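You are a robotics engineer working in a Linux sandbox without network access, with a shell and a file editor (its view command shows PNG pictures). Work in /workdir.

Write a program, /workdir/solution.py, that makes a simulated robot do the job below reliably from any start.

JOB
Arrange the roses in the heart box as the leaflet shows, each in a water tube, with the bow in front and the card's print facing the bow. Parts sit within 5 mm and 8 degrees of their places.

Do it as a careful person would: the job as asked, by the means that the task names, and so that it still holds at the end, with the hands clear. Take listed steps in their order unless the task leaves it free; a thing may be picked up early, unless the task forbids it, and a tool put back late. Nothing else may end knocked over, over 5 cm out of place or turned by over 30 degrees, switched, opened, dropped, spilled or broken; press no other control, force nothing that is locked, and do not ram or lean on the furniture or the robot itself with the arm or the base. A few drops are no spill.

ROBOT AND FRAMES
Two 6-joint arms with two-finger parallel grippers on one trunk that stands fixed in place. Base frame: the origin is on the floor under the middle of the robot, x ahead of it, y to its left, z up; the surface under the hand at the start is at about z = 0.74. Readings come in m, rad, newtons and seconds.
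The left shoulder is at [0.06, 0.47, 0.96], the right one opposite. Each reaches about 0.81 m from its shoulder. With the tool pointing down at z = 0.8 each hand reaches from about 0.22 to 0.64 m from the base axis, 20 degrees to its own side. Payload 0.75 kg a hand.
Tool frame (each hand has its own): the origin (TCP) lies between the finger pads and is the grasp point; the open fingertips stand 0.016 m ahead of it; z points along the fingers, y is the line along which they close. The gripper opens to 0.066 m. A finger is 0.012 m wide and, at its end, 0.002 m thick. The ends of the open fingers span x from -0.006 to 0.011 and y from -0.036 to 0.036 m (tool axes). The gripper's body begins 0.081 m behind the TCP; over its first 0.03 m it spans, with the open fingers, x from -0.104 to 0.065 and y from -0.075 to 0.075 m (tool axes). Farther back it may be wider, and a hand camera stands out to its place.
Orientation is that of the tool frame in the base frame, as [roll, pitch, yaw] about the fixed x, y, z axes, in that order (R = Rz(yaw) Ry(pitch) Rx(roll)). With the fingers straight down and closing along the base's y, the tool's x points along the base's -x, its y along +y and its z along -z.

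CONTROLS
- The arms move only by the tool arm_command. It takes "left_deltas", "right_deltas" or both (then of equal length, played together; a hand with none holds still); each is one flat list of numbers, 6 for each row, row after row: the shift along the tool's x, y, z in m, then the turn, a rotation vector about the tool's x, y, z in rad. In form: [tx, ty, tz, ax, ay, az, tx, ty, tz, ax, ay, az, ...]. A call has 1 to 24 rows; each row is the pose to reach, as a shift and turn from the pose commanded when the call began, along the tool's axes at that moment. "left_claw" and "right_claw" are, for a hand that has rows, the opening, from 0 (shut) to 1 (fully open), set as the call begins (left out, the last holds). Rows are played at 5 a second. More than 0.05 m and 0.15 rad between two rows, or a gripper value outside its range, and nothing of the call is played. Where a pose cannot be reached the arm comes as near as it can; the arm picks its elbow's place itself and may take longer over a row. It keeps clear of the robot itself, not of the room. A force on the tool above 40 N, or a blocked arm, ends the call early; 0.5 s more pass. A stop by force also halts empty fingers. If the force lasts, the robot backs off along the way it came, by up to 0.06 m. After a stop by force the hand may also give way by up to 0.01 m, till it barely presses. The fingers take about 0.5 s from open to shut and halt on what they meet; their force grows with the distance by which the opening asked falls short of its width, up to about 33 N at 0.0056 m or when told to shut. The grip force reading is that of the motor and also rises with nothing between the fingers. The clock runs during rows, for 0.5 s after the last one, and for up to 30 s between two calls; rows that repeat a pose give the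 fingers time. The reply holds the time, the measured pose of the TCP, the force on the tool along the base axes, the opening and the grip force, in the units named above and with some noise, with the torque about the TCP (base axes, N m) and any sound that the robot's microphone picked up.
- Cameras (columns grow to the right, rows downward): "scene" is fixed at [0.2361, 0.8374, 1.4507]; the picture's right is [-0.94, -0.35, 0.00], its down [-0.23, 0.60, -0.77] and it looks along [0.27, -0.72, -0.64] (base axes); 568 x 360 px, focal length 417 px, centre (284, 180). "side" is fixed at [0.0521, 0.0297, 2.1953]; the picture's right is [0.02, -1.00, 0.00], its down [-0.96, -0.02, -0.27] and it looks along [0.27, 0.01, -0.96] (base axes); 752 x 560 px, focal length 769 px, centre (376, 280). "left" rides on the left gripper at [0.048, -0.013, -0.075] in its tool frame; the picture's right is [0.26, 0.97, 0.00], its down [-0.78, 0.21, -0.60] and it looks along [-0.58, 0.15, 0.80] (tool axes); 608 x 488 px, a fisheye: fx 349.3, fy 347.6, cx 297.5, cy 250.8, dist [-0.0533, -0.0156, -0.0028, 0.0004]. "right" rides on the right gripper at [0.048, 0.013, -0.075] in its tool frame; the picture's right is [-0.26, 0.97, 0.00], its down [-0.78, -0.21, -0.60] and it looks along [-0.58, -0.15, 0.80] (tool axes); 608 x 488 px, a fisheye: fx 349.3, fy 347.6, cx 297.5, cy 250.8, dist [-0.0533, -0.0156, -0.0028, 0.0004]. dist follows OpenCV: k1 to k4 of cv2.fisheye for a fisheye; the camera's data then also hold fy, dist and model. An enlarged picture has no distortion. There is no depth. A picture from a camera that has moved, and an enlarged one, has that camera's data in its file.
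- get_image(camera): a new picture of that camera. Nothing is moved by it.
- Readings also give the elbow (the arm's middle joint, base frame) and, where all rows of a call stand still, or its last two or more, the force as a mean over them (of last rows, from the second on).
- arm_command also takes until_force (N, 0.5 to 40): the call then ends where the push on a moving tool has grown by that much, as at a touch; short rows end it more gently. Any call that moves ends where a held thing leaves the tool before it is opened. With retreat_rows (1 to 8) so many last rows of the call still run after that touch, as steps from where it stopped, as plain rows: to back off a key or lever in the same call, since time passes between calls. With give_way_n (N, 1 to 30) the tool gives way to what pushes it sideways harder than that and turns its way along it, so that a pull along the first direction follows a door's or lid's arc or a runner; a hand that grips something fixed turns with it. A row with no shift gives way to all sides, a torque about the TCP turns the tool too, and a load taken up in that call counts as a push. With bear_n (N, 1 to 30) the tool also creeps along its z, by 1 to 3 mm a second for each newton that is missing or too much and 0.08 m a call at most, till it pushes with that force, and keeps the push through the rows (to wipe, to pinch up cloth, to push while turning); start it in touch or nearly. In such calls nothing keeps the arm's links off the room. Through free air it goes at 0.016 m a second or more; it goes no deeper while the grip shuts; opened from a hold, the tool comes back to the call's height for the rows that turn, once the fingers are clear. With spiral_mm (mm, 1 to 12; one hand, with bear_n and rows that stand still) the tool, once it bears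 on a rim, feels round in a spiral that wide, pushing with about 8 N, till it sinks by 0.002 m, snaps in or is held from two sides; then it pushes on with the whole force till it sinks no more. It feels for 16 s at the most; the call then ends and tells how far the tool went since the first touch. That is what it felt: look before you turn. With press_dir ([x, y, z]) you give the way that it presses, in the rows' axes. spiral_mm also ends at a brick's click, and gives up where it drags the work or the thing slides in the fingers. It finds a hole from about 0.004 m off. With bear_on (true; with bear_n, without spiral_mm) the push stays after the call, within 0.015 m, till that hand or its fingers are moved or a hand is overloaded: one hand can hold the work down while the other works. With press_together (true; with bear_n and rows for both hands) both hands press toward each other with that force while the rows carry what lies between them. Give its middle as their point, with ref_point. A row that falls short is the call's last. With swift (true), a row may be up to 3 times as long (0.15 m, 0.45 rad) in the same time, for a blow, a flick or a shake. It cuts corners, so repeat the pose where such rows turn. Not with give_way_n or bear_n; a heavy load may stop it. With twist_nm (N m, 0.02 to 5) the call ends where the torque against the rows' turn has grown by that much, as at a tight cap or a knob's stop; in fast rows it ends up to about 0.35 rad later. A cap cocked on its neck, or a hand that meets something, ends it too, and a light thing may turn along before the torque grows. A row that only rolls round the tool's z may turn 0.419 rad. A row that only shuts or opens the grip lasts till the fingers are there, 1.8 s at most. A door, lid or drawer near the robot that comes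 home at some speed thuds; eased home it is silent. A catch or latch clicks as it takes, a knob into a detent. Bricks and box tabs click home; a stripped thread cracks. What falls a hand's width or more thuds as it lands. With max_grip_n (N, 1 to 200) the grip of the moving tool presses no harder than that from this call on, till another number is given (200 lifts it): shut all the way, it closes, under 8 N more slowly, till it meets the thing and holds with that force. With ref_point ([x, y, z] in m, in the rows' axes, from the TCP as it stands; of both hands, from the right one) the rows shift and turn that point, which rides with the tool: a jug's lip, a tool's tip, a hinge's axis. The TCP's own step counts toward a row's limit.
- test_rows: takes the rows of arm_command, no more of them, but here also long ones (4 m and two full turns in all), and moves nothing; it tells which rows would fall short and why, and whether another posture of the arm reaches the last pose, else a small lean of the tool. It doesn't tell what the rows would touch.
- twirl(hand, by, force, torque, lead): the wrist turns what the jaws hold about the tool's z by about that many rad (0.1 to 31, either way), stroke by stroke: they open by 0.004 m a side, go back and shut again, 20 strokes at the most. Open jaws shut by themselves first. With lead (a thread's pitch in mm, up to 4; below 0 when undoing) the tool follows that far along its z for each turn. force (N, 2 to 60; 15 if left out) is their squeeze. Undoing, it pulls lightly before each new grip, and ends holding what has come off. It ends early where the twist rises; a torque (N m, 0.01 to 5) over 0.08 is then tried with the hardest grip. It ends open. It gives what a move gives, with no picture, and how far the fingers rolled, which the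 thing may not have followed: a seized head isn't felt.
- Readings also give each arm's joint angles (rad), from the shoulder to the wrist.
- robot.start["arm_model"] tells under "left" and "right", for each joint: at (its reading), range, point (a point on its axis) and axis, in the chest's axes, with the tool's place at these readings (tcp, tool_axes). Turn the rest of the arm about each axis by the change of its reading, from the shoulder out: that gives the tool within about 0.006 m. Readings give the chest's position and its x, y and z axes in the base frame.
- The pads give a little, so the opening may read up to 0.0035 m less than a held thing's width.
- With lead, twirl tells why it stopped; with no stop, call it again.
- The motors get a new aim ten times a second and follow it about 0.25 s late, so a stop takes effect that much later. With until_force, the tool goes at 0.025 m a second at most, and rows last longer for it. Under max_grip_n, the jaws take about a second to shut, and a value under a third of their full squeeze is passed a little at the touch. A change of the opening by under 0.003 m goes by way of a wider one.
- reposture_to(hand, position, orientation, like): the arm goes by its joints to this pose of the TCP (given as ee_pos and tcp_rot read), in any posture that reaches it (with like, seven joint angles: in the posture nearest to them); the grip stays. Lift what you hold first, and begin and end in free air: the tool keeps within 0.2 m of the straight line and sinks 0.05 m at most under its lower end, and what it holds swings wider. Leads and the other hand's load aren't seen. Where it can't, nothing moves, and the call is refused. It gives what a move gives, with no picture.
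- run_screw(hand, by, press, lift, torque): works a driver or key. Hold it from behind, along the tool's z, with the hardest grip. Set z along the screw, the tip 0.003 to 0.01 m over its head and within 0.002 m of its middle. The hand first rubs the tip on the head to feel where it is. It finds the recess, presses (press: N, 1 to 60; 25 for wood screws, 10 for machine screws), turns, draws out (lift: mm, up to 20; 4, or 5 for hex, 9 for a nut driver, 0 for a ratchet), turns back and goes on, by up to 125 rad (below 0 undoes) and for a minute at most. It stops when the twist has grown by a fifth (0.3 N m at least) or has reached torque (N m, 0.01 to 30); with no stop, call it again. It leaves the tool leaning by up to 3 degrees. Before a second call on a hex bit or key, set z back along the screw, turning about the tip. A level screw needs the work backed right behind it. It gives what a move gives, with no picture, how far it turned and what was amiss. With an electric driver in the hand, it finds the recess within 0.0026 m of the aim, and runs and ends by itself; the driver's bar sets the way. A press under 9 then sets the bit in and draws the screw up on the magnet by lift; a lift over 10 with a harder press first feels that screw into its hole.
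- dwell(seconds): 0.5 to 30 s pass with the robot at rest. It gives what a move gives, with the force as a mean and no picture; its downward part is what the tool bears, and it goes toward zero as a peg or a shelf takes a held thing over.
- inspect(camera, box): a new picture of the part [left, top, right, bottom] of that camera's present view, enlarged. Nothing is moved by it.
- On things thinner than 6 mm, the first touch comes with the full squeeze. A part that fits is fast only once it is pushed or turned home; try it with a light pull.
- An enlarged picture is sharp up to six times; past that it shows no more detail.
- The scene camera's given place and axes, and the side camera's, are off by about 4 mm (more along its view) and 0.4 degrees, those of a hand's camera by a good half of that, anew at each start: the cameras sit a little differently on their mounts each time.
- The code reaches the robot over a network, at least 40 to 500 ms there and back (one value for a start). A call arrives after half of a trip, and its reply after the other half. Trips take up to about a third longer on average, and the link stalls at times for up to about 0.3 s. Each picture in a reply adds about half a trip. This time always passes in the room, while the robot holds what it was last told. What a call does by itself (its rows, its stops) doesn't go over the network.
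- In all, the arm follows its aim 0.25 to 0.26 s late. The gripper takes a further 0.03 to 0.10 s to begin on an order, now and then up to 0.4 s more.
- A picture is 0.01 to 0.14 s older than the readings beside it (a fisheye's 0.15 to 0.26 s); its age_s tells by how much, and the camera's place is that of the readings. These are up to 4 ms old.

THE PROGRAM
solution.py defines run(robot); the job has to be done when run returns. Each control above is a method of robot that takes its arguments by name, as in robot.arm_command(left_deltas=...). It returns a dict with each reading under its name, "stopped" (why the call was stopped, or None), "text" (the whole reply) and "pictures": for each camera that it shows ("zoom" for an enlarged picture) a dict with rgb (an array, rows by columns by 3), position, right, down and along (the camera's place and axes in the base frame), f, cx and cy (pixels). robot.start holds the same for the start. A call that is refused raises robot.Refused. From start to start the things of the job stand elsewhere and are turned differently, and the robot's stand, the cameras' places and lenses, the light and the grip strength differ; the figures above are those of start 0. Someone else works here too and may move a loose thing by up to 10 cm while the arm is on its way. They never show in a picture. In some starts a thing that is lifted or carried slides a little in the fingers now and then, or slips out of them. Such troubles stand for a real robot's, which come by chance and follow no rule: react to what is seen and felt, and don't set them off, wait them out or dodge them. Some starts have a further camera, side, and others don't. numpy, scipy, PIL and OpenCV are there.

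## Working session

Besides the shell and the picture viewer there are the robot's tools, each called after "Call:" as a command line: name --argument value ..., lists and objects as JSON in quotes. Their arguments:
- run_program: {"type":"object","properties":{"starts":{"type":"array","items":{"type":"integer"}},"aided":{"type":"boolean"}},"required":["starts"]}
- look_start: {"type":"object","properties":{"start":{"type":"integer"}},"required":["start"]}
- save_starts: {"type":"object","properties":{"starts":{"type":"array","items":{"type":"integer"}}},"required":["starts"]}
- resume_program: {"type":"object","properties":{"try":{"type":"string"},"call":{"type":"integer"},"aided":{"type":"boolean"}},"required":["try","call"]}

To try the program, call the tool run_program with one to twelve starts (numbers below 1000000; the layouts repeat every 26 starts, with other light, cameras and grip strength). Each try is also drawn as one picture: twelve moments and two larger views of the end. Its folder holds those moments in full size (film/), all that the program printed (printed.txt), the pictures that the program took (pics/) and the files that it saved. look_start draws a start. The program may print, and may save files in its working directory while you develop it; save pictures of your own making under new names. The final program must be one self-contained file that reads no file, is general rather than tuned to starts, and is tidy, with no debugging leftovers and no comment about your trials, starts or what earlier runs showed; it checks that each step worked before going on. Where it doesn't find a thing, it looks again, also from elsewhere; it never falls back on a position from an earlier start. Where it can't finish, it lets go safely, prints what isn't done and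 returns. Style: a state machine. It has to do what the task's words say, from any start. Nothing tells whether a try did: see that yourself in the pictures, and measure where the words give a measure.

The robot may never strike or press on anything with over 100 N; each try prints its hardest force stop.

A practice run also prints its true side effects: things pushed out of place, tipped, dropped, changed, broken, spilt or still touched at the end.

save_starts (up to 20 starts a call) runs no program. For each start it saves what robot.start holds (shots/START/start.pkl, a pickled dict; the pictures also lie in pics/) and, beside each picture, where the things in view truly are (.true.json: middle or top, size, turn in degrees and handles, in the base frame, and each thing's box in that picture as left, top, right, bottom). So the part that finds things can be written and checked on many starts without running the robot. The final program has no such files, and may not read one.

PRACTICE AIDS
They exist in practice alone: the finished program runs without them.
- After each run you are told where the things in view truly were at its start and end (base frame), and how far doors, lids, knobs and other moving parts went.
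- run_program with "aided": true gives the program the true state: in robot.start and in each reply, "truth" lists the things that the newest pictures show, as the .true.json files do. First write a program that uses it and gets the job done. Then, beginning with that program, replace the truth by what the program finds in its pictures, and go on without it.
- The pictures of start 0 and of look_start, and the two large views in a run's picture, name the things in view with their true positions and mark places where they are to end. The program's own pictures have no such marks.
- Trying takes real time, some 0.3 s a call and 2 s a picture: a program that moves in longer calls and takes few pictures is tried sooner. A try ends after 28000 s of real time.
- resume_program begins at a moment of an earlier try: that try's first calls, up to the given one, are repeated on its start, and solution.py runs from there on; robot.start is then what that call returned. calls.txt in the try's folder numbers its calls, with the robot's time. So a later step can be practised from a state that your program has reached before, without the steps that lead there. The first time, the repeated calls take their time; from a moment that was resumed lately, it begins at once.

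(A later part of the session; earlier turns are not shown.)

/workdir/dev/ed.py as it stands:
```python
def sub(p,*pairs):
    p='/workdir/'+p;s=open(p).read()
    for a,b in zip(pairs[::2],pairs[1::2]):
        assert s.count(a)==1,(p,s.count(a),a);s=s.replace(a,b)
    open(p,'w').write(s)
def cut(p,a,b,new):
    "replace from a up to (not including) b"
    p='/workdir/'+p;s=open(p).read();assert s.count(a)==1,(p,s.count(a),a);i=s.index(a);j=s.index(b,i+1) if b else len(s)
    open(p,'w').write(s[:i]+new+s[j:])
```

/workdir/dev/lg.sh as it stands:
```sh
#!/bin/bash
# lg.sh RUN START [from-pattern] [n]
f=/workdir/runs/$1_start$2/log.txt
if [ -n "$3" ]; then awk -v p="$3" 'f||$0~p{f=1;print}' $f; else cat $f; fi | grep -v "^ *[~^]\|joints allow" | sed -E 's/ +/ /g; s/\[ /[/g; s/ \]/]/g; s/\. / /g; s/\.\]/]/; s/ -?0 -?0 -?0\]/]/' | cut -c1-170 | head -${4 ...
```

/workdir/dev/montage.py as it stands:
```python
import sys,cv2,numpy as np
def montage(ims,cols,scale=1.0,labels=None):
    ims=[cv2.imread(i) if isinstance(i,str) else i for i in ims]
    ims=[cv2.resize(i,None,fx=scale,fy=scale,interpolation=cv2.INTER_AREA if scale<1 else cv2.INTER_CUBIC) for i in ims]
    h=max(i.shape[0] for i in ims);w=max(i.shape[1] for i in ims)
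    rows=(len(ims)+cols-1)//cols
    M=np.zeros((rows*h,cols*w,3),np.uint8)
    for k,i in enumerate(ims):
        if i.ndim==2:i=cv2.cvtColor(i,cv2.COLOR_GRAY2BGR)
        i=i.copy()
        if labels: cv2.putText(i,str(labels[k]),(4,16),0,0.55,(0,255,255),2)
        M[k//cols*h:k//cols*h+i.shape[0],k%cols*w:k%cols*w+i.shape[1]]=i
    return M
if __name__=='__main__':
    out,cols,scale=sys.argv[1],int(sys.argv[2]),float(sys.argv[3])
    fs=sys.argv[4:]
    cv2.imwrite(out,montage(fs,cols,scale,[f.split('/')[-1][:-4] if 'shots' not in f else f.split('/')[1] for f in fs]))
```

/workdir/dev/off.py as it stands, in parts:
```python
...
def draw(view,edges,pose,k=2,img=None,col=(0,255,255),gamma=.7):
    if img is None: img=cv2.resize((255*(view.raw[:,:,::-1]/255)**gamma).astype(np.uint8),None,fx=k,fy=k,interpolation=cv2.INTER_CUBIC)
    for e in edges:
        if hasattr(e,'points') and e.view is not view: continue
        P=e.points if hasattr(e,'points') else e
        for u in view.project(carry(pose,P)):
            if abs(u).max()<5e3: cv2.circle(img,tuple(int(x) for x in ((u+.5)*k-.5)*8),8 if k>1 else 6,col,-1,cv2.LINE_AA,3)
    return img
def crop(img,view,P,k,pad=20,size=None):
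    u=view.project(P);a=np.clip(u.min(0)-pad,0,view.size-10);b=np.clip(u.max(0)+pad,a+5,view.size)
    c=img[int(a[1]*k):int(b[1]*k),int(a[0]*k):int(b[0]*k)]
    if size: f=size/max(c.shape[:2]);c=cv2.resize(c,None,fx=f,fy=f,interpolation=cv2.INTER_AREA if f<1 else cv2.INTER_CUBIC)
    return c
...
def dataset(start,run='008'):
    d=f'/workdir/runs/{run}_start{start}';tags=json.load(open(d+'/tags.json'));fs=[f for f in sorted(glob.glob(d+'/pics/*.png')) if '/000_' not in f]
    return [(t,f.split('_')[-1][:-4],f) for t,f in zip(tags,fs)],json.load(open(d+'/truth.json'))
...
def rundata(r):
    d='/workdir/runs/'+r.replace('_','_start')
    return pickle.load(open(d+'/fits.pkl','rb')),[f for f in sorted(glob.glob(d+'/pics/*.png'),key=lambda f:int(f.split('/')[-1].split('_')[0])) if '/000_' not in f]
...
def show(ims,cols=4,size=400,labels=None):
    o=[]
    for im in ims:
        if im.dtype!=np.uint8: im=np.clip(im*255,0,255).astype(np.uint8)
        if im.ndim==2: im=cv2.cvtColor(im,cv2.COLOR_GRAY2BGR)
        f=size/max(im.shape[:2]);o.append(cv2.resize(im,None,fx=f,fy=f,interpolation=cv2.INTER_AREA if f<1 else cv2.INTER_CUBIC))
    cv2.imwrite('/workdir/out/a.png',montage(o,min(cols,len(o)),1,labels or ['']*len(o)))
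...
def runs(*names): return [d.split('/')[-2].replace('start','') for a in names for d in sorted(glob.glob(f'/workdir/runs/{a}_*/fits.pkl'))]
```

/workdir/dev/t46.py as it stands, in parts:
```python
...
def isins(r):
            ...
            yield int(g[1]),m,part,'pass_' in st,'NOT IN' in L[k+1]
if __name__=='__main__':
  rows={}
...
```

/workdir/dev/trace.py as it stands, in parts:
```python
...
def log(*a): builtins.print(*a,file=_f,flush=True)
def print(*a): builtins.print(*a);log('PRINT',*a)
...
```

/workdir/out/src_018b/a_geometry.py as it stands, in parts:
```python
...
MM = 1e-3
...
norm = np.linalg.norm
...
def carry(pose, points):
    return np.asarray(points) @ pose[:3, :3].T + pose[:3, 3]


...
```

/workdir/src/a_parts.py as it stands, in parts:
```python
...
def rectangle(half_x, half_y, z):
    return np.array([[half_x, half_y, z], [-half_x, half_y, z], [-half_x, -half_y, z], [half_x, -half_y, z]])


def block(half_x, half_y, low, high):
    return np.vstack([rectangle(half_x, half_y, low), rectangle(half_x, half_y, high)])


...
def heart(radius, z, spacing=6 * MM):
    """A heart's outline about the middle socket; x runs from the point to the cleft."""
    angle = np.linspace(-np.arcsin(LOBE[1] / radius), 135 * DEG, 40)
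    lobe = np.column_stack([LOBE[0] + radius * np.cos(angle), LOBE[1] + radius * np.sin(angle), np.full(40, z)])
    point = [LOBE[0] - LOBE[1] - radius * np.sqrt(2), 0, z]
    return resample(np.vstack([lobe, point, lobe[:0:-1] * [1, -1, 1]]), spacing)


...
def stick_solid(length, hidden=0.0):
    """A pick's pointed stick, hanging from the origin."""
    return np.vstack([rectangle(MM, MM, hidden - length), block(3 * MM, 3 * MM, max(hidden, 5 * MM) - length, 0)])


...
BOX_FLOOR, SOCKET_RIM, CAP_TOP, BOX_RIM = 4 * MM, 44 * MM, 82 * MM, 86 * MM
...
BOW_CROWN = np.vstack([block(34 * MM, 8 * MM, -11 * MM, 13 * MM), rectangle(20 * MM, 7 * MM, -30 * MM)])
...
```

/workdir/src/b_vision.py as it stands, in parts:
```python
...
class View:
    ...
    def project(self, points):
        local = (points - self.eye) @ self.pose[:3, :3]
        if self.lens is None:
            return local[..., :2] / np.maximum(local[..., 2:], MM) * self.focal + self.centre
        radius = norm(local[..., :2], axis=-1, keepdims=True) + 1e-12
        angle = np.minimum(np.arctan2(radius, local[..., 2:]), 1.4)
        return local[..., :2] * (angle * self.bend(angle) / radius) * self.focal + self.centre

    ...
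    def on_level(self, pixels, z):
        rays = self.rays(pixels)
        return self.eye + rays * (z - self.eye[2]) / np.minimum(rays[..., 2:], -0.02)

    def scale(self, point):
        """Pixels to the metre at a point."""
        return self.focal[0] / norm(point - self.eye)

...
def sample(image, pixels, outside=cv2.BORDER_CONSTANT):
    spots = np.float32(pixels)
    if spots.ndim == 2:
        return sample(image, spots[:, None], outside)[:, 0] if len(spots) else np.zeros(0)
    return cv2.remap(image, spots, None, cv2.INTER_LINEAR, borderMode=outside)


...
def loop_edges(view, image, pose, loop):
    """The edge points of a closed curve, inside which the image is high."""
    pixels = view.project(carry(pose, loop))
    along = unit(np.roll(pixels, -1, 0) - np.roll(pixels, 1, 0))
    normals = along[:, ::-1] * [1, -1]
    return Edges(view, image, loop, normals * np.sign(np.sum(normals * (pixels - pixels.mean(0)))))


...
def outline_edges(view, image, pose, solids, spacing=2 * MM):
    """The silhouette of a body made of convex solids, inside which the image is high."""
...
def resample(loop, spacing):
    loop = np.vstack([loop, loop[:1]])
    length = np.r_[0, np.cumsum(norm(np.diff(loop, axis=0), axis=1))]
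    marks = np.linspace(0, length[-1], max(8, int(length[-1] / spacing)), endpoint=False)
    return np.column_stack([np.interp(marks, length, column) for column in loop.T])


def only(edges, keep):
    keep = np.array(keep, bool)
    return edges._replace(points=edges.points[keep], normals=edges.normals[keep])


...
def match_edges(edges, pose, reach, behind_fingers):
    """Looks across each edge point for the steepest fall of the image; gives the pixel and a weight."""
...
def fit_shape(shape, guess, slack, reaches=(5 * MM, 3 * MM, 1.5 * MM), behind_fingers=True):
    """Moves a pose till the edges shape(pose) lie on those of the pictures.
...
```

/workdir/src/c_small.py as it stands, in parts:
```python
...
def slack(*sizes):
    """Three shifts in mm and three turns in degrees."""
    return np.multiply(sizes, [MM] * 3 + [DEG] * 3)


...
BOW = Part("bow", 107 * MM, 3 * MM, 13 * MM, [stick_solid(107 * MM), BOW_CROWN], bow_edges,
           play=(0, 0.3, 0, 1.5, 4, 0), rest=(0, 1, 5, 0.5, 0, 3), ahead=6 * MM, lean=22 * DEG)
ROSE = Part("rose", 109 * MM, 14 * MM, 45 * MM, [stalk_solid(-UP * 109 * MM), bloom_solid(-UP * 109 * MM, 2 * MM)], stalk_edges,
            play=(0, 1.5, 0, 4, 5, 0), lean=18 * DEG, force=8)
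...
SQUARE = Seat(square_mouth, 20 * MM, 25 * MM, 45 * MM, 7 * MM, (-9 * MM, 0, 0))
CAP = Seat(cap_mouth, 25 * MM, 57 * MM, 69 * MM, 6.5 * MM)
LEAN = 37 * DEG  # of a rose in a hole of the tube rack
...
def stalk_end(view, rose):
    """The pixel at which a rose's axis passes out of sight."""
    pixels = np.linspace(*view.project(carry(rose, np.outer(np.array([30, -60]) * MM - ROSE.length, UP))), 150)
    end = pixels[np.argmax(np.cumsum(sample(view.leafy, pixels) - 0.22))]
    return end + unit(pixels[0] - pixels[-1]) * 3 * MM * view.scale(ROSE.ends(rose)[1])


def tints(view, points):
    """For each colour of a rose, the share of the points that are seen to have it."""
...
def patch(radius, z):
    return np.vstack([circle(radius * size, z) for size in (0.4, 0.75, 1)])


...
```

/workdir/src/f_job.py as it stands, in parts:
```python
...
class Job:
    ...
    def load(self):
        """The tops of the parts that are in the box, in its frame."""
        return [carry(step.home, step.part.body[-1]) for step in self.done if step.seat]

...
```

View /workdir/out/a.png

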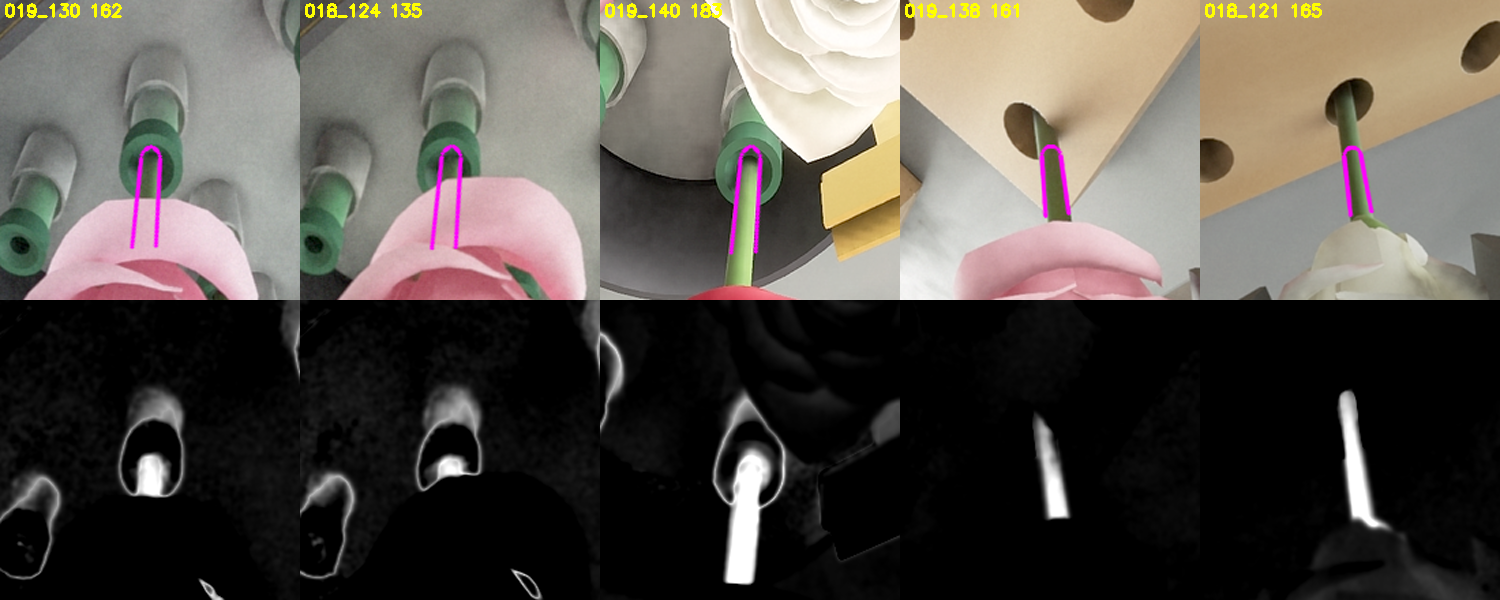

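```bash
cd /workdir; python3 - <<'E'
exec(open('dev/ed.py').read())
sub('src/c_small.py','''    end = pixels[np.argmax(np.cumsum(sample(view.leafy, pixels) - 0.22))]
''','''    leafy = sample(view.leafy, pixels[:-1])
    end = pixels[np.argmax(np.r_[leafy < np.maximum.accumulate(leafy) / 2 - 0.04, True])]
''','69 * MM, 6.5 * MM)','69 * MM, 8.5 * MM)')
E
cat > dev/t47.py <<'E'
src=open('/workdir/dev/t46.py').read();exec(src[:src.index('if __name__')])
R={}
for r in runs(*sys.argv[1:]):
    for i,m,part,rack,bad in isins(r):
        if part is not ROSE: continue
        v,F=load(r,i);c=rundata(r)[0][m]['pose'][:3,3]
        o=norm(v.on_level(stalk_end(v,F['pose']),c[2])-c)*1e3
        if o>(10 if rack else 7): print(r,i,rack,bad,round(o,1))
        R.setdefault(rack,[]).append(o)
for k,a in R.items(): print(k,len(a),np.percentile(a,[0,5,50,95,100]))
E
(python3 dev/t47.py 018 > out/t47.txt 2>&1 &) ; python3 dev/t47.py 019; sleep 10; cat out/t47.txt; dev/lg.sh 019 142 "pass_rose rose 7" 30
```

```text
True 68 [0.22 0.49 2.34 4.83 7.43]
False 63 [0.57 1.07 2.77 4.74 5.09]
True 116 [0.5  0.96 2.28 4.08 7.59]
False 76 [0.53 1.25 2.42 3.64 4.68]
STATE pass_rose rose 7 (red) t=1124 call 539 cpu 202
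 fit#227 show sup 0.96 n 233 [2.6 -0.5 -0.5 -0.5 0 0]
 fit#228 recognise tube rack sup 1.00 n 48 [-0.1 0.2 -0.8 0 0 0.1]
 fit#229 recognise tube rack sup 1.00 n 48 [-0 0.2 -0.8]
 relay [-24 72 28 0 0 -45] 120 [-2.9 0.7 0.6 -31.1 -139.3 10.2]
 move right enter [2.3 0.4 3.8 0.5 -0.5 -0] gap 44.8
 settle [0.1 0.9 0.9 -0.1 -0.2 0.1]
 move right enter [0.2 0.7 -1.2 -0.1 -0.1 0] gap 44.7
 move right pass_rose [-0.6 1.4 0.2 0.3 0 -0] gap 44.7
STATE take_over_rose rose 7 (red) t=1155 call 555 cpu 204
 fit#230 find_mouth sup 1.00 n 32 [-1.7 -0 0]
 fit#231 find_lean sup 0.48 n 101 [-0.4 0.2 0.1 -0 1 0]
 TROUBLE the rose does not stand where it was put
STATE recover rose 7 (red) t=1166 call 558 cpu 204
 move left recover [-0.3 0.6 1.7 0.1 -0.1 -0] gap 66.0
 fit#232 recognise box sup 0.57 n 117 [-0.5 -1.8 3.6]
 fit#233 recognise box sup 0.45 n 112 [-0.7 1.8 0.2 0 0 0.1]
 fit#234 recognise box sup 0.60 n 108 [0.9 -2.5 -2.2 0 0 -0.3]
 fit#235 recognise tube rack sup 0.92 n 64 [0 0.5 0.7 0 0 0.3]
 fit#236 recognise tube rack sup 0.92 n 64 [0 0.5 0.7 0 0 0.2]
STATE take_over_rose rose 7 (red) t=1184 call 569 cpu 205
 fit#237 find_mouth sup 1.00 n 32 [-1.3 -0.4 0]
 fit#238 find_lean sup 0.51 n 100 [-0.4 0.2 -0.1 0 0.4 -0]
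 TROUBLE the rose does not stand where it was put
STATE recover rose 7 (red) t=1189 call 571 cpu 206
 move left recover [-0.3 0.2 2.7 -0.1 -0 -0.2] gap 66.0
 fit#239 recognise box sup 0.54 n 117 [-0.3 -1.7 1.9]
 fit#240 recognise box sup 0.60 n 108 [1.2 -2.2 -2.4 0 0 -0.3]
 fit#241 recognise tube rack sup 0.92 n 63 [-0 0.1 0.7 0 0 0.2]
 fit#242 recognise tube rack sup 0.92 n 63 [0 0.1 0.7 0 0 -0.1]
```

```bash
cd /workdir; grep -h "recognise box" runs/019_*/log.txt | awk '{print $1,$5}' | tr '\n' ' '; python3 dev/fits.py 019_142:231,232,233,234 -w -s 450 -c 4
```

```text
fit#1 0.97 fit#2 0.66 fit#3 0.94 fit#4 0.52 fit#5 0.47 fit#6 0.96 fit#7 0.57 fit#8 0.94 fit#9 0.54 fit#10 0.76 fit#72 0.93 fit#73 0.45 fit#74 0.93 fit#82 0.80 fit#83 0.45 fit#84 0.47 fit#85 0.80 fit#1 1.00 fit#2 0.89 fit#3 0.59 fit#4 0.80 fit#5 0.57 fit#6 0.99 fit#7 0.52 fit#8 0.89 fit#9 0.48 fit#10 0.64 fit#73 0.85 fit#81 0.87 fit#82 0.88 fit#254 0.62 fit#255 0.52 fit#256 0.50 fit#1 0.99 fit#2 0.61 fit#3 0.46 fit#4 0.93 fit#5 0.56 fit#6 0.51 fit#7 0.82 fit#8 0.87 fit#9 0.46 fit#10 0.85 fit#71 0.91 fit#72 0.47 fit#73 0.87 fit#82 0.90 fit#83 0.90 fit#95 0.71 fit#96 0.53 fit#97 0.80 fit#1 1.00 fit#2 0.89 fit#3 0.52 fit#4 0.86 fit#5 0.57 fit#6 0.57 fit#7 0.87 fit#8 0.56 fit#9 0.55 fit#10 0.73 fit#11 0.72 fit#75 0.72 fit#76 0.50 fit#84 0.79 fit#85 0.46 fit#86 0.74 fit#1 1.00 fit#2 0.70 fit#3 0.49 fit#4 0.50 fit#5 0.86 fit#6 0.47 fit#7 0.71 fit#8 0.51 fit#9 0.72 fit#67 0.76 fit#68 0.51 fit#69 0.48 fit#77 0.76 fit#78 0.50 fit#79 0.77 fit#1 1.00 fit#2 0.61 fit#3 0.46 fit#4 0.89 fit#5 0.82 fit#6 0.55 fit#7 0.45 fit#8 0.75 fit#9 0.46 fit#10 0.76 fit#66 0.76 fit#67 0.76 fit#75 0.70 fit#76 0.52 fit#77 0.74 fit#148 0.56 fit#149 0.48 fit#150 0.56 fit#151 0.79 fit#152 0.79 fit#153 0.58 fit#154 0.69 fit#259 0.79 fit#260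 0.47 fit#261 0.79 fit#1 0.65 fit#2 0.78 fit#3 0.70 fit#4 0.48 fit#5 0.91 fit#6 0.49 fit#7 0.54 fit#8 0.93 fit#9 0.55 fit#57 0.95 fit#58 0.53 fit#59 0.94 fit#67 1.00 fit#68 1.00 fit#1 1.00 fit#2 0.71 fit#3 0.52 fit#4 0.60 fit#5 0.48 fit#6 0.45 fit#7 1.00 fit#8 0.56 fit#9 1.00 fit#66 1.00 fit#75 0.95 fit#76 0.95 fit#85 0.94 fit#86 0.94 fit#94 0.62 fit#95 0.73 fit#232 0.57 fit#233 0.45 fit#234 0.60 fit#239 0.54 fit#240 0.60 fit#245 0.56 fit#246 0.47 fit#247 0.59 fit#252 0.54 fit#253 0.47 fit#254 0.62 fit#259 0.56 fit#260 0.45 fit#261 0.55 fit#262 0.77 fit#263 0.78 fit#264 0.55 fit#265 0.67 fit#1 0.67 fit#2 0.90 fit#3 0.49 fit#4 0.92 fit#5 0.59 fit#6 0.63 fit#7 0.71 fit#8 0.47 fit#9 0.70 fit#10 0.48 fit#11 0.68 fit#77 0.69 fit#78 0.66 fit#86 0.70 fit#87 0.49 fit#88 0.71 fit#176 0.71 fit#177 0.71 fit#182 0.72 fit#183 0.72 fit#188 0.76 fit#189 0.76 fit#194 0.74 fit#195 0.46 fit#196 0.74 fit#280 0.71 fit#281 0.71 fit#1 0.95 fit#2 0.75 fit#3 0.80 fit#4 0.51 fit#5 0.47 fit#6 0.95 fit#7 0.51 fit#8 0.81 fit#9 0.82 fit#70 0.80 fit#71 0.48 fit#72 0.80 fit#80 0.78 fit#81 0.51 fit#82 0.78 fit#257 0.83 fit#258 0.45 fit#259 0.82 fit#1 0.99 fit#2 0.66 fit#3 0.95 fit#4 0.57 fit#5 0.96 fit#6 0.49 fit#7 0.87 fit#8 0.51 fit#72 0.81 fit#73 0.47 fit#81 0.74 fit#82 0.47 fit#83 0.78 fit#1 0.97 fit#2 0.67 fit#3 0.85 fit#4 0.50 fit#5 0.84 fit#6 0.51 fit#7 0.54 fit#8 0.81 fit#9 0.45 fit#65 0.70 fit#66 0.70 fit#74 0.66 fit#75 0.45 fit#76 0.66 fit#149 0.50 fit#150 0.50 fit#151 0.59 fit#244 0.75 fit#245 0.77 fit#250 0.74 fit#251 0.74 fit#256 0.64 fit#257 0.64 fit#262 0.73 fit#267 0.74 fit#268 0.77 fit#281 0.69 fit#282 0.47 fit#283 0.68 
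```

View /workdir/out/a.png

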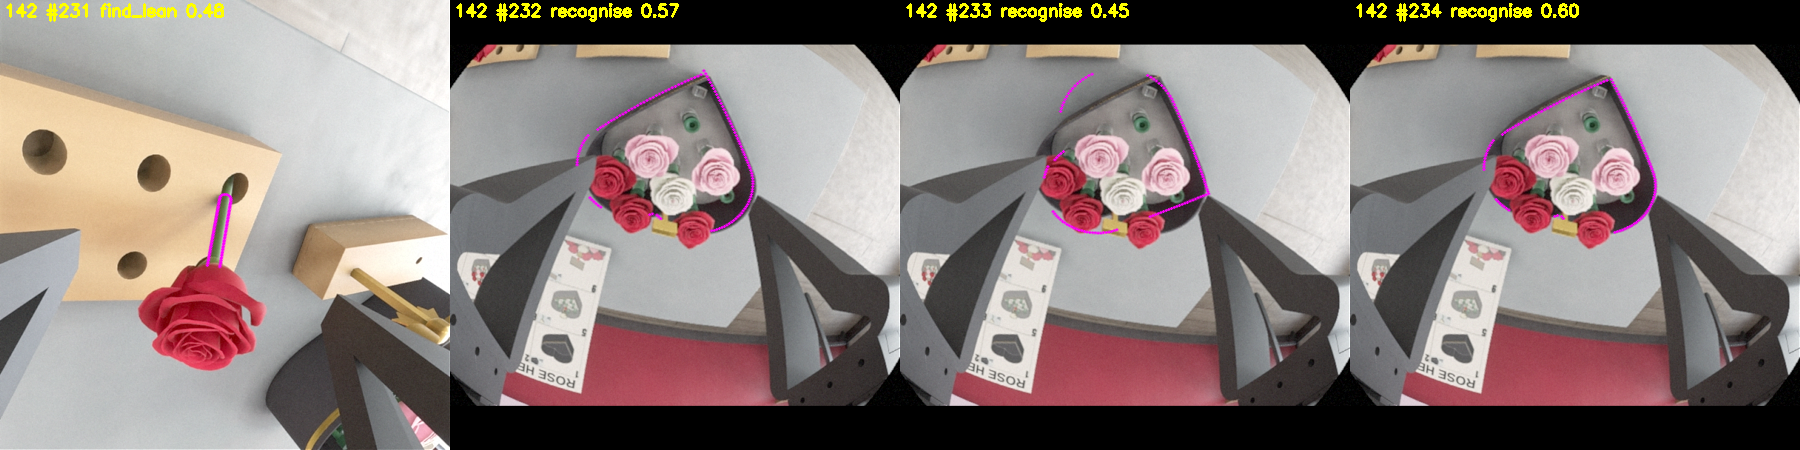

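```bash
cd /workdir; cat > dev/t51.py <<'E'
exec(open('/workdir/dev/off.py').read())
ims=[];L=[]
for r,i in [('019_142',234),('019_131',254),('019_153',151),('019_146',86),('019_140',148),('019_141',1)]:
    v,F=load(r,i);P=F['pose']
    ims.append(crop(draw(v,[heart(.0703,BOX_RIM,.012),heart(.0735,0,.012)],P,3,col=(255,0,255),gamma=.6),v,carry(P,heart(.08,.04)),3,15));L.append(f'{r} {i} %.2f'%F['support'])
show(ims,3,520,L)
E
python3 dev/t51.py
```

```text
(no output)
```

View /workdir/out/a.png

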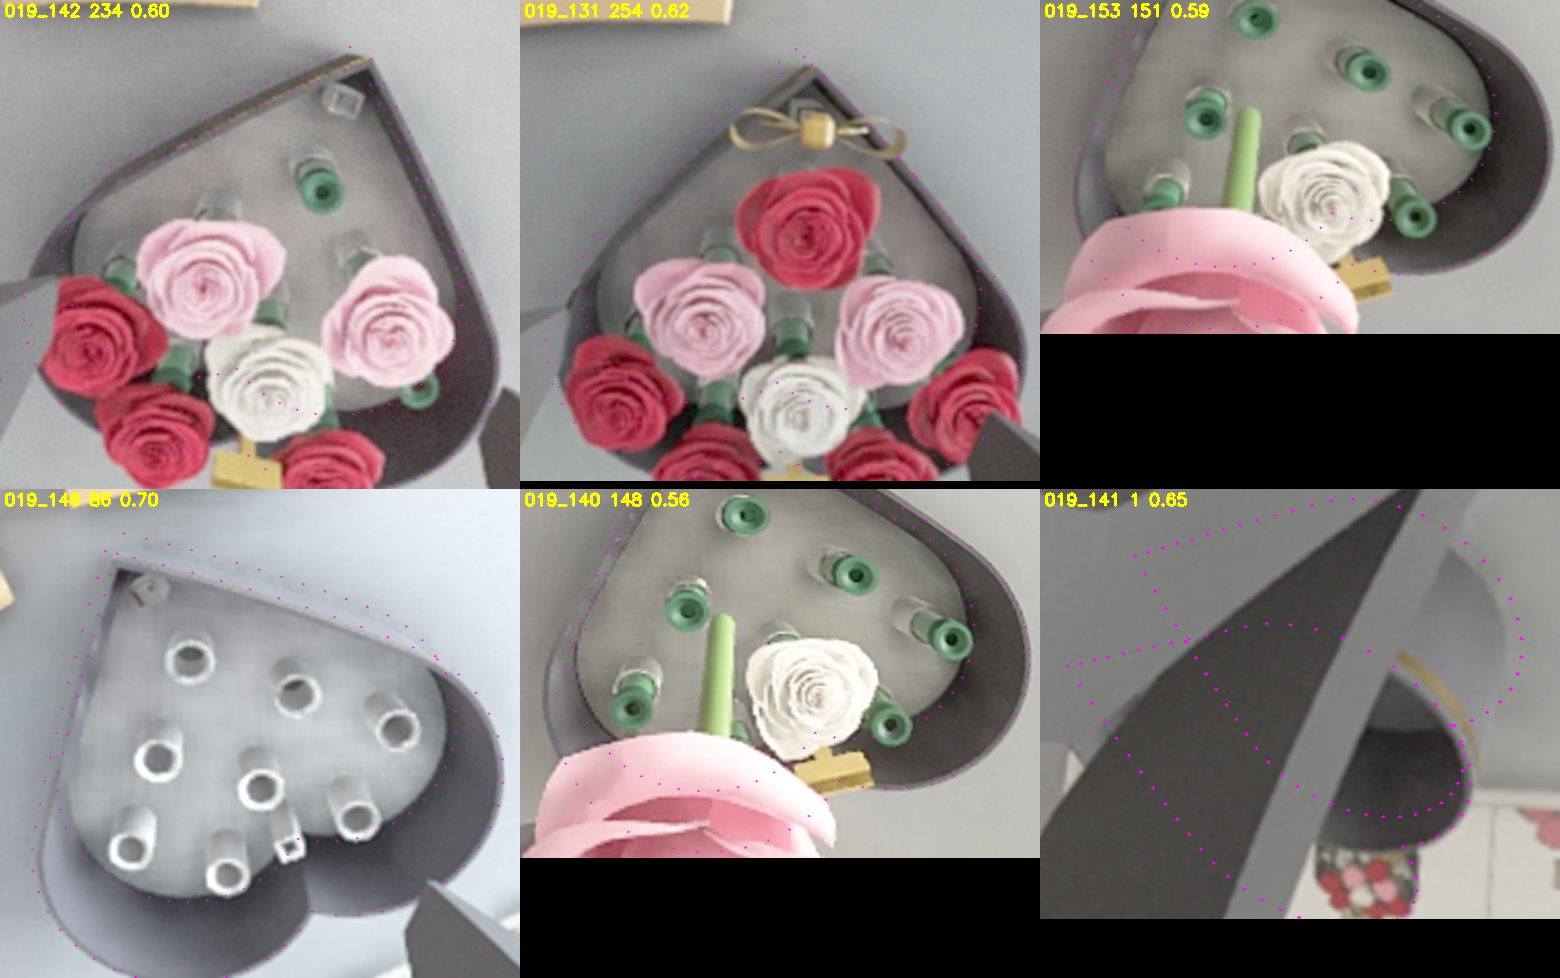

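```bash
cd /workdir; cat > dev/t52.py <<'E'
exec(open('/workdir/dev/off.py').read())
R={}
for r in runs(*sys.argv[1:]):
    for i,F in enumerate(rundata(r)[0]):
        if F['who'].startswith('bloom') and F['support']<.93:
            v,F=load(r,i);t=tints(v,carry(F['pose'],patch(.017,.007)));print(r,i,F['state'],F['who'],{k:round(float(x),2) for k,x in t.items()})
E
python3 dev/t52.py 018 019; python3 dev/fits.py 019_146:175 019_153:239,240,241,242,243 019_140:237..242 -s 380 -c 4
```

```text
018_108 159 check_part bloom pink {'red': 0.0, 'pink': 0.92, 'white': 0.08, 'stalk': 0.0}
018_108 231 recover bloom red {'red': 0.0, 'pink': 0.0, 'white': 0.86, 'stalk': 0.03}
018_108 238 recover bloom red {'red': 0.0, 'pink': 0.0, 'white': 0.86, 'stalk': 0.07}
018_108 245 recover bloom red {'red': 0.0, 'pink': 0.0, 'white': 0.86, 'stalk': 0.03}
018_108 252 recover bloom red {'red': 0.0, 'pink': 0.01, 'white': 0.85, 'stalk': 0.04}
018_108 256 recover bloom red {'red': 0.0, 'pink': 0.01, 'white': 0.85, 'stalk': 0.06}
018_110 124 take_rose bloom pink {'red': 0.08, 'pink': 0.92, 'white': 0.0, 'stalk': 0.0}
018_110 134 check_part bloom pink {'red': 0.1, 'pink': 0.9, 'white': 0.0, 'stalk': 0.0}
018_110 137 take_rose bloom pink {'red': 0.08, 'pink': 0.92, 'white': 0.0, 'stalk': 0.0}
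018_110 147 check_part bloom pink {'red': 0.14, 'pink': 0.86, 'white': 0.0, 'stalk': 0.0}
018_110 203 recover bloom red {'red': 0.0, 'pink': 0.0, 'white': 0.83, 'stalk': 0.06}
018_110 207 recover bloom red {'red': 0.0, 'pink': 0.01, 'white': 0.83, 'stalk': 0.06}
018_110 211 recover bloom red {'red': 0.0, 'pink': 0.0, 'white': 0.85, 'stalk': 0.07}
018_110 215 recover bloom red {'red': 0.0, 'pink': 0.0, 'white': 0.85, 'stalk': 0.07}
018_110 219 recover bloom red {'red': 0.0, 'pink': 0.0, 'white': 0.86, 'stalk': 0.06}
018_113 126 take_rose bloom pink {'red': 0.06, 'pink': 0.92, 'white': 0.03, 'stalk': 0.0}
018_113 206 recover bloom red {'red': 0.0, 'pink': 0.0, 'white': 0.85, 'stalk': 0.03}
018_113 211 recover bloom red {'red': 0.0, 'pink': 0.0, 'white': 0.86, 'stalk': 0.01}
018_113 216 recover bloom red {'red': 0.0, 'pink': 0.0, 'white': 0.85, 'stalk': 0.06}
018_113 221 recover bloom red {'red': 0.0, 'pink': 0.0, 'white': 0.86, 'stalk': 0.03}
018_113 226 recover bloom red {'red': 0.0, 'pink': 0.0, 'white': 0.86, 'stalk': 0.03}
018_118 132 take_rose bloom pink {'red': 0.14, 'pink': 0.85, 'white': 0.01, 'stalk': 0.0}
018_118 145 take_rose bloom pink {'red': 0.07, 'pink': 0.93, 'white': 0.0, 'stalk': 0.0}
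018_119 130 take_rose bloom pink {'red': 0.07, 'pink': 0.93, 'white': 0.0, 'stalk': 0.0}
018_119 143 take_rose bloom pink {'red': 0.1, 'pink': 0.9, 'white': 0.0, 'stalk': 0.0}
018_121 196 check_part bloom pink {'red': 0.1, 'pink': 0.89, 'white': 0.01, 'stalk': 0.0}
018_122 128 take_rose bloom pink {'red': 0.11, 'pink': 0.89, 'white': 0.0, 'stalk': 0.0}
018_122 151 check_part bloom pink {'red': 0.08, 'pink': 0.92, 'white': 0.0, 'stalk': 0.0}
018_122 212 recover bloom red {'red': 0.0, 'pink': 0.0, 'white': 0.85, 'stalk': 0.04}
018_122 216 recover bloom red {'red': 0.0, 'pink': 0.0, 'white': 0.83, 'stalk': 0.06}
018_122 221 recover bloom red {'red': 0.0, 'pink': 0.01, 'white': 0.83, 'stalk': 0.04}
018_122 225 recover bloom red {'red': 0.0, 'pink': 0.0, 'white': 0.85, 'stalk': 0.04}
018_122 229 recover bloom red {'red': 0.0, 'pink': 0.0, 'white': 0.83, 'stalk': 0.06}
018_124 126 take_rose bloom pink {'red': 0.1, 'pink': 0.9, 'white': 0.0, 'stalk': 0.0}
018_124 136 check_part bloom pink {'red': 0.08, 'pink': 0.92, 'white': 0.0, 'stalk': 0.0}
018_124 191 check_part bloom red {'red': 0.92, 'pink': 0.0, 'white': 0.0, 'stalk': 0.0}
018_125 140 check_part bloom pink {'red': 0.11, 'pink': 0.89, 'white': 0.0, 'stalk': 0.0}
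018_125 153 check_part bloom pink {'red': 0.11, 'pink': 0.89, 'white': 0.0, 'stalk': 0.0}
019_130 166 take_rose bloom pink {'red': 0.14, 'pink': 0.86, 'white': 0.0, 'stalk': 0.0}
019_131 146 take_rose bloom pink {'red': 0.12, 'pink': 0.88, 'white': 0.0, 'stalk': 0.0}
019_131 159 take_rose bloom pink {'red': 0.18, 'pink': 0.82, 'white': 0.0, 'stalk': 0.0}
019_131 195 check_part bloom red {'red': 0.94, 'pink': 0.01, 'white': 0.0, 'stalk': 0.0}
019_132 161 take_rose bloom pink {'red': 0.14, 'pink': 0.85, 'white': 0.0, 'stalk': 0.0}
019_133 163 take_rose bloom pink {'red': 0.01, 'pink': 0.96, 'white': 0.01, 'stalk': 0.0}
019_133 173 check_part bloom pink {'red': 0.14, 'pink': 0.86, 'white': 0.0, 'stalk': 0.0}
019_138 158 take_rose bloom pink {'red': 0.12, 'pink': 0.88, 'white': 0.0, 'stalk': 0.0}
019_140 141 take_rose bloom pink {'red': 0.14, 'pink': 0.86, 'white': 0.0, 'stalk': 0.0}
019_140 171 check_part bloom pink {'red': 0.1, 'pink': 0.89, 'white': 0.01, 'stalk': 0.0}
019_140 197 check_part bloom red {'red': 0.92, 'pink': 0.06, 'white': 0.0, 'stalk': 0.0}
019_146 162 check_part bloom pink {'red': 0.03, 'pink': 0.76, 'white': 0.21, 'stalk': 0.0}
019_146 175 check_part bloom pink {'red': 0.04, 'pink': 0.64, 'white': 0.32, 'stalk': 0.0}
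019_146 178 recover bloom pink {'red': 0.06, 'pink': 0.62, 'white': 0.32, 'stalk': 0.0}
019_146 181 take_rose bloom pink {'red': 1.0, 'pink': 0.0, 'white': 0.0, 'stalk': 0.0}
019_146 184 recover bloom pink {'red': 0.06, 'pink': 0.62, 'white': 0.32, 'stalk': 0.0}
019_146 187 take_rose bloom pink {'red': 1.0, 'pink': 0.0, 'white': 0.0, 'stalk': 0.0}
019_146 190 recover bloom pink {'red': 0.07, 'pink': 0.67, 'white': 0.26, 'stalk': 0.0}
019_146 193 take_rose bloom pink {'red': 1.0, 'pink': 0.0, 'white': 0.0, 'stalk': 0.0}
019_146 197 recover bloom pink {'red': 0.07, 'pink': 0.81, 'white': 0.12, 'stalk': 0.0}
019_149 146 take_rose bloom pink {'red': 0.15, 'pink': 0.85, 'white': 0.0, 'stalk': 0.0}
019_149 159 take_rose bloom pink {'red': 0.04, 'pink': 0.96, 'white': 0.0, 'stalk': 0.0}
019_149 224 take_rose bloom red {'red': 0.0, 'pink': 0.0, 'white': 0.79, 'stalk': 0.0}
```

View /workdir/out/a.png

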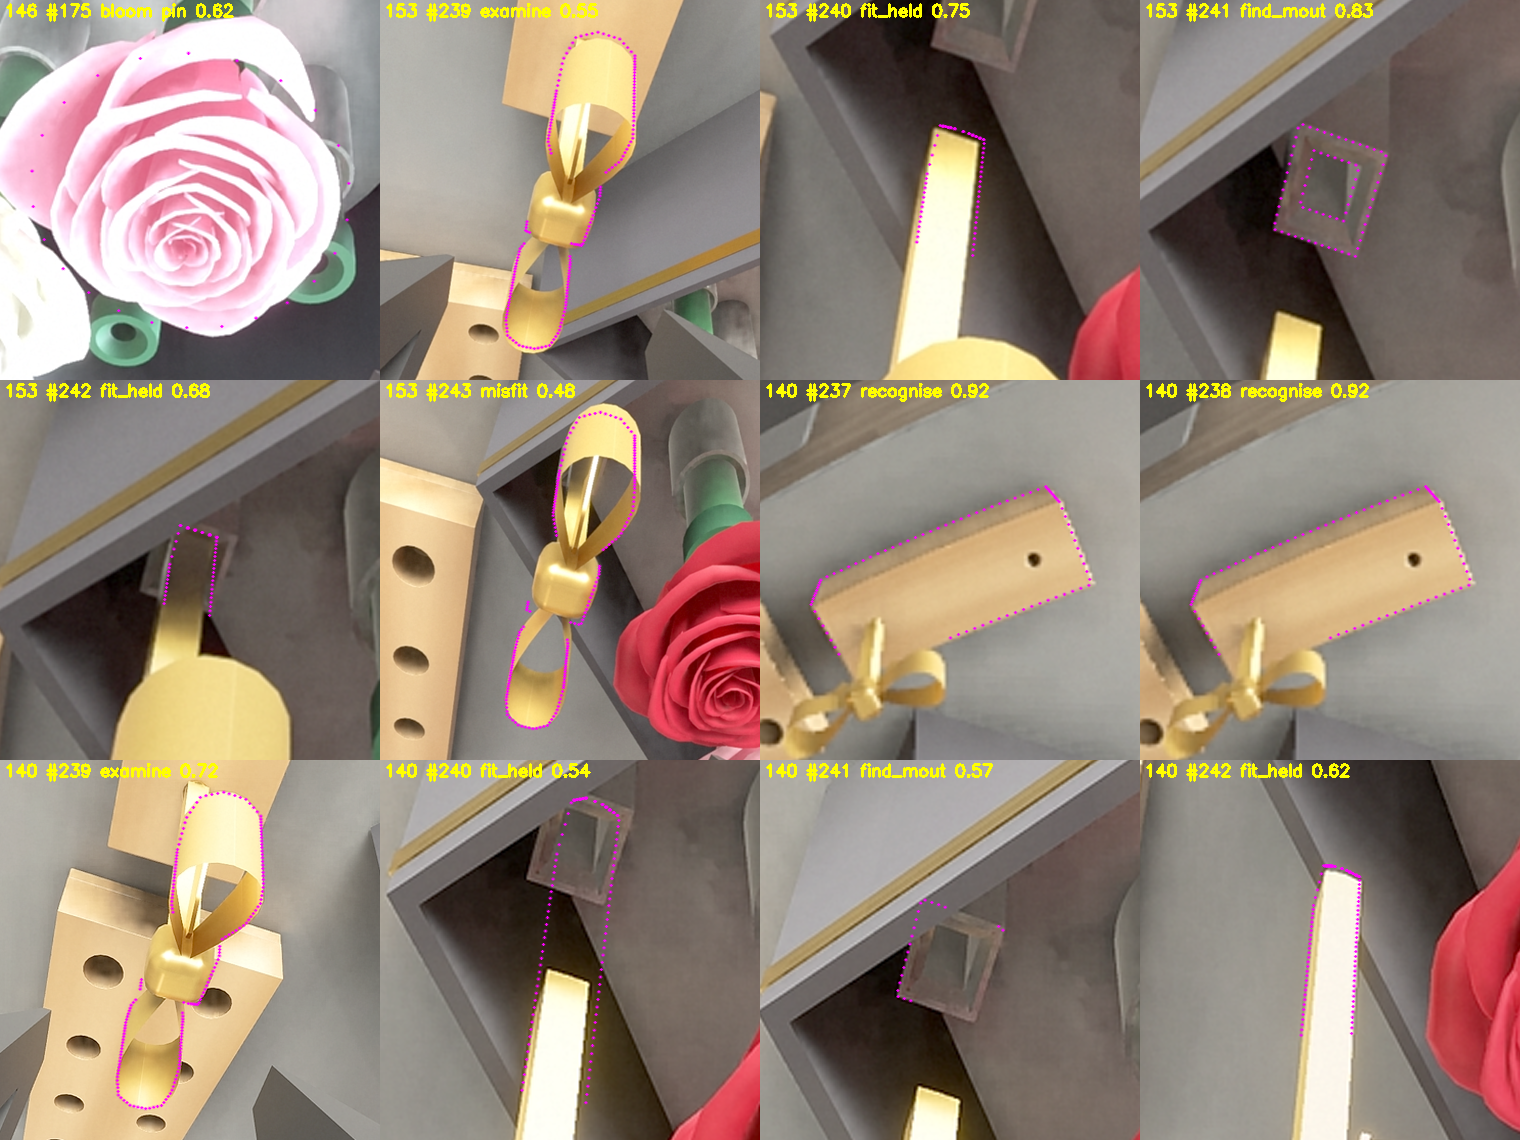

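```bash
cd /workdir; cat > dev/t53.py <<'E'
exec(open('/workdir/dev/off.py').read())
import re
def fitsof(step,*R):
    for r in runs(*R):
        cur=''
        for l in open('/workdir/runs/'+r.replace('_','_start')+'/log.txt'):
            if l.startswith('STATE'): cur=l
            m=re.match(r' +fit#(\d+) (\S+)',l)
            if m and step in cur: yield r,int(m[1]),m[2]
if __name__=='__main__':
    S=[(r,i,w) for r,i,w in fitsof('the bow','017','018','019') if w in('examine','misfit') and rundata(r)[0][i]['support']>.45]
    print([(r[4:],i,w[0],round(float(rundata(r)[0][i]['support']),2)) for r,i,w in S])
    S=S[::2][:12];D=[load(r,i) for r,i,w in S]
    show([crop(draw(v,BOW.edges(v,F['pose'],.03),F['pose'],1,col=(255,0,255)),v,carry(F['pose'],BOW_CROWN),1,0) for v,F in D[:8]],4,400,['%s %d %s'%s for s in S])
E
python3 dev/t53.py
```

```text
[('59', 199, 'e', 0.53), ('59', 202, 'e', 0.61), ('109', 227, 'e', 0.69), ('109', 234, 'm', 0.8), ('118', 223, 'e', 0.67), ('118', 227, 'm', 0.71), ('121', 346, 'e', 0.62), ('121', 350, 'm', 0.73), ('124', 233, 'e', 0.78), ('131', 237, 'e', 0.63), ('131', 243, 'm', 0.78), ('140', 239, 'e', 0.72), ('140', 250, 'm', 0.64), ('146', 265, 'e', 0.58), ('146', 269, 'm', 0.74), ('149', 240, 'e', 0.59), ('149', 244, 'm', 0.68), ('153', 239, 'e', 0.55), ('153', 243, 'm', 0.48), ('153', 246, 'm', 0.48), ('153', 252, 'm', 0.48), ('153', 258, 'm', 0.5), ('153', 263, 'm', 0.48), ('153', 269, 'm', 0.51)]
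```

View /workdir/out/a.png

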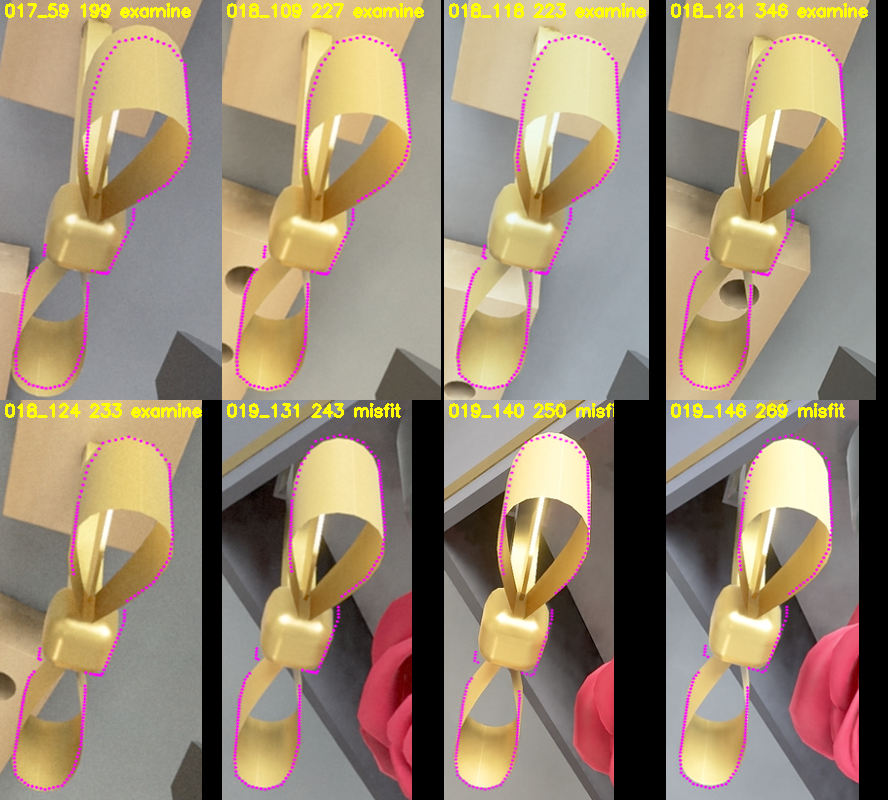

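```bash
cd /workdir; cat > dev/t54.py <<'E'
src=open('/workdir/dev/t53.py').read();exec(src[:src.index('if __name__')])
S=[(r,i,w) for r,i,w in fitsof('the bow','018','019') if w in('examine','misfit') and rundata(r)[0][i]['support']>.45][:17]
D=[load(r,i) for r,i,w in S];P=[F['pose'] for v,F in D]
def model(p):
    xs=[6,13,20,26,p[0]-1.8,p[0]];ys=p[1:7]
    top=np.array([[x,s*y,p[7]+p[8]*x/30] for s in(1,-1) for x,y in list(zip(xs,ys))[::s]])*MM
    bot=top.copy();bot[:,2]=(p[9]*MM+p[10]*top[:,0]/30)
    k,k2,k3=p[11:14]*MM
    knot=np.vstack([block(k,k2,-9*MM,0),block(k2,k,-9*MM,0),rectangle(k2,k2,k3)])
    return top,np.vstack([top,bot]),knot
def edges(v,pose,p):
    top,loop,knot=model(p)
    o=outline_edges(v,v.colour,pose,[knot,loop,loop*[-1,1,1],stick_solid(.08)],MM)
    return [only(o,abs(o.points[:,0])>-2*o.points[:,2])]+[only(e,abs(e.points[:,0])>.014) for e in [loop_edges(v,v.colour,pose,resample(top*[s,1,1],MM)) for s in(1,-1)]]
p=np.array([31.8,1.3,4,6.7,6.8,5.5,2,-1,12.9,-9.7,1,6.5,4,3.5])
def sl(w): return slack(4,4,0,1,1,3) if w=='examine' else slack(2,2,3,1,1,3)
for it in range(5):
    FS=[fit_shape(lambda q:edges(v,q,p),g,sl(s[2]),np.array([2,1.5,1])*MM) for (v,F),g,s in zip(D,P,S)];P=[f.pose for f in FS]
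    print(p,np.array([f.support for f in FS]))
    M=[[match_edges(e,g,1.2*MM,True) for e in edges(v,g,p)] for (v,F),g in zip(D,P)]
    def res(q):
        o=[]
        for (v,F),g,m in zip(D,P,M):
            for e,(_,f,w) in zip(edges(v,g,q),m):
                u=v.project(carry(g,e.points));j=norm(f[:,None]-u,axis=2).argmin(1);o.append(np.sum((u[j]-f)*e.normals[j],1)*w/v.scale(g[:3,3])*1e3)
        return np.concatenate(o)
    r=res(p);J=np.column_stack([np.clip((res(p+.2*e)-r)/.2,-1.5,1.5) for e in np.eye(len(p))]);w=1/(1+(r/.4)**2)**2
    p=p-np.linalg.solve(J.T@(J*w[:,None])+5*np.eye(len(p)),J.T@(w*r))
show([crop(draw(v,edges(v,g,p),g,1,col=(255,0,255)),v,carry(g,BOW_CROWN),1,0) for (v,F),g in list(zip(D,P))[-4:]],4,560)
E
time python3 dev/t54.py
```

```text
[31.8  1.3  4.   6.7  6.8  5.5  2.  -1.  12.9 -9.7  1.   6.5  4.   3.5] [0.86 0.83 0.8  0.89 0.76 0.83 0.84 0.73 0.88 0.8  0.74 0.63 0.89 0.73 0.83 0.66 0.86]
[31.82  1.22  4.26  6.78  7.01  5.43  2.   -1.04 12.87 -9.76  0.94  6.59  3.97  3.5 ] [0.86 0.92 0.84 0.94 0.82 0.95 0.91 0.82 0.93 0.9  0.92 0.75 0.94 0.84 0.93 0.72 0.93]
[31.83  1.12  4.44  6.85  7.11  5.39  2.01 -1.1  12.9  -9.78  0.85  6.64  3.97  3.48] [0.88 0.95 0.9  0.96 0.86 0.98 0.96 0.86 0.96 0.94 0.92 0.77 0.96 0.89 0.92 0.77 0.92]
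[31.83  1.08  4.55  6.91  7.17  5.38  2.01 -1.17 12.96 -9.79  0.76  6.67  3.94  3.51] [0.9  0.95 0.92 0.97 0.87 0.96 0.98 0.87 0.98 0.95 0.92 0.78 0.98 0.92 0.93 0.81 0.94]
[31.82  1.06  4.62  6.96  7.22  5.39  2.01 -1.25 13.03 -9.76  0.6   6.69  3.92  3.52] [0.92 0.95 0.92 0.96 0.88 0.95 0.99 0.87 0.98 0.95 0.94 0.78 0.98 0.91 0.93 0.82 0.94]
real	0m6.904s
user	0m6.816s
sys	0m0.264s
```

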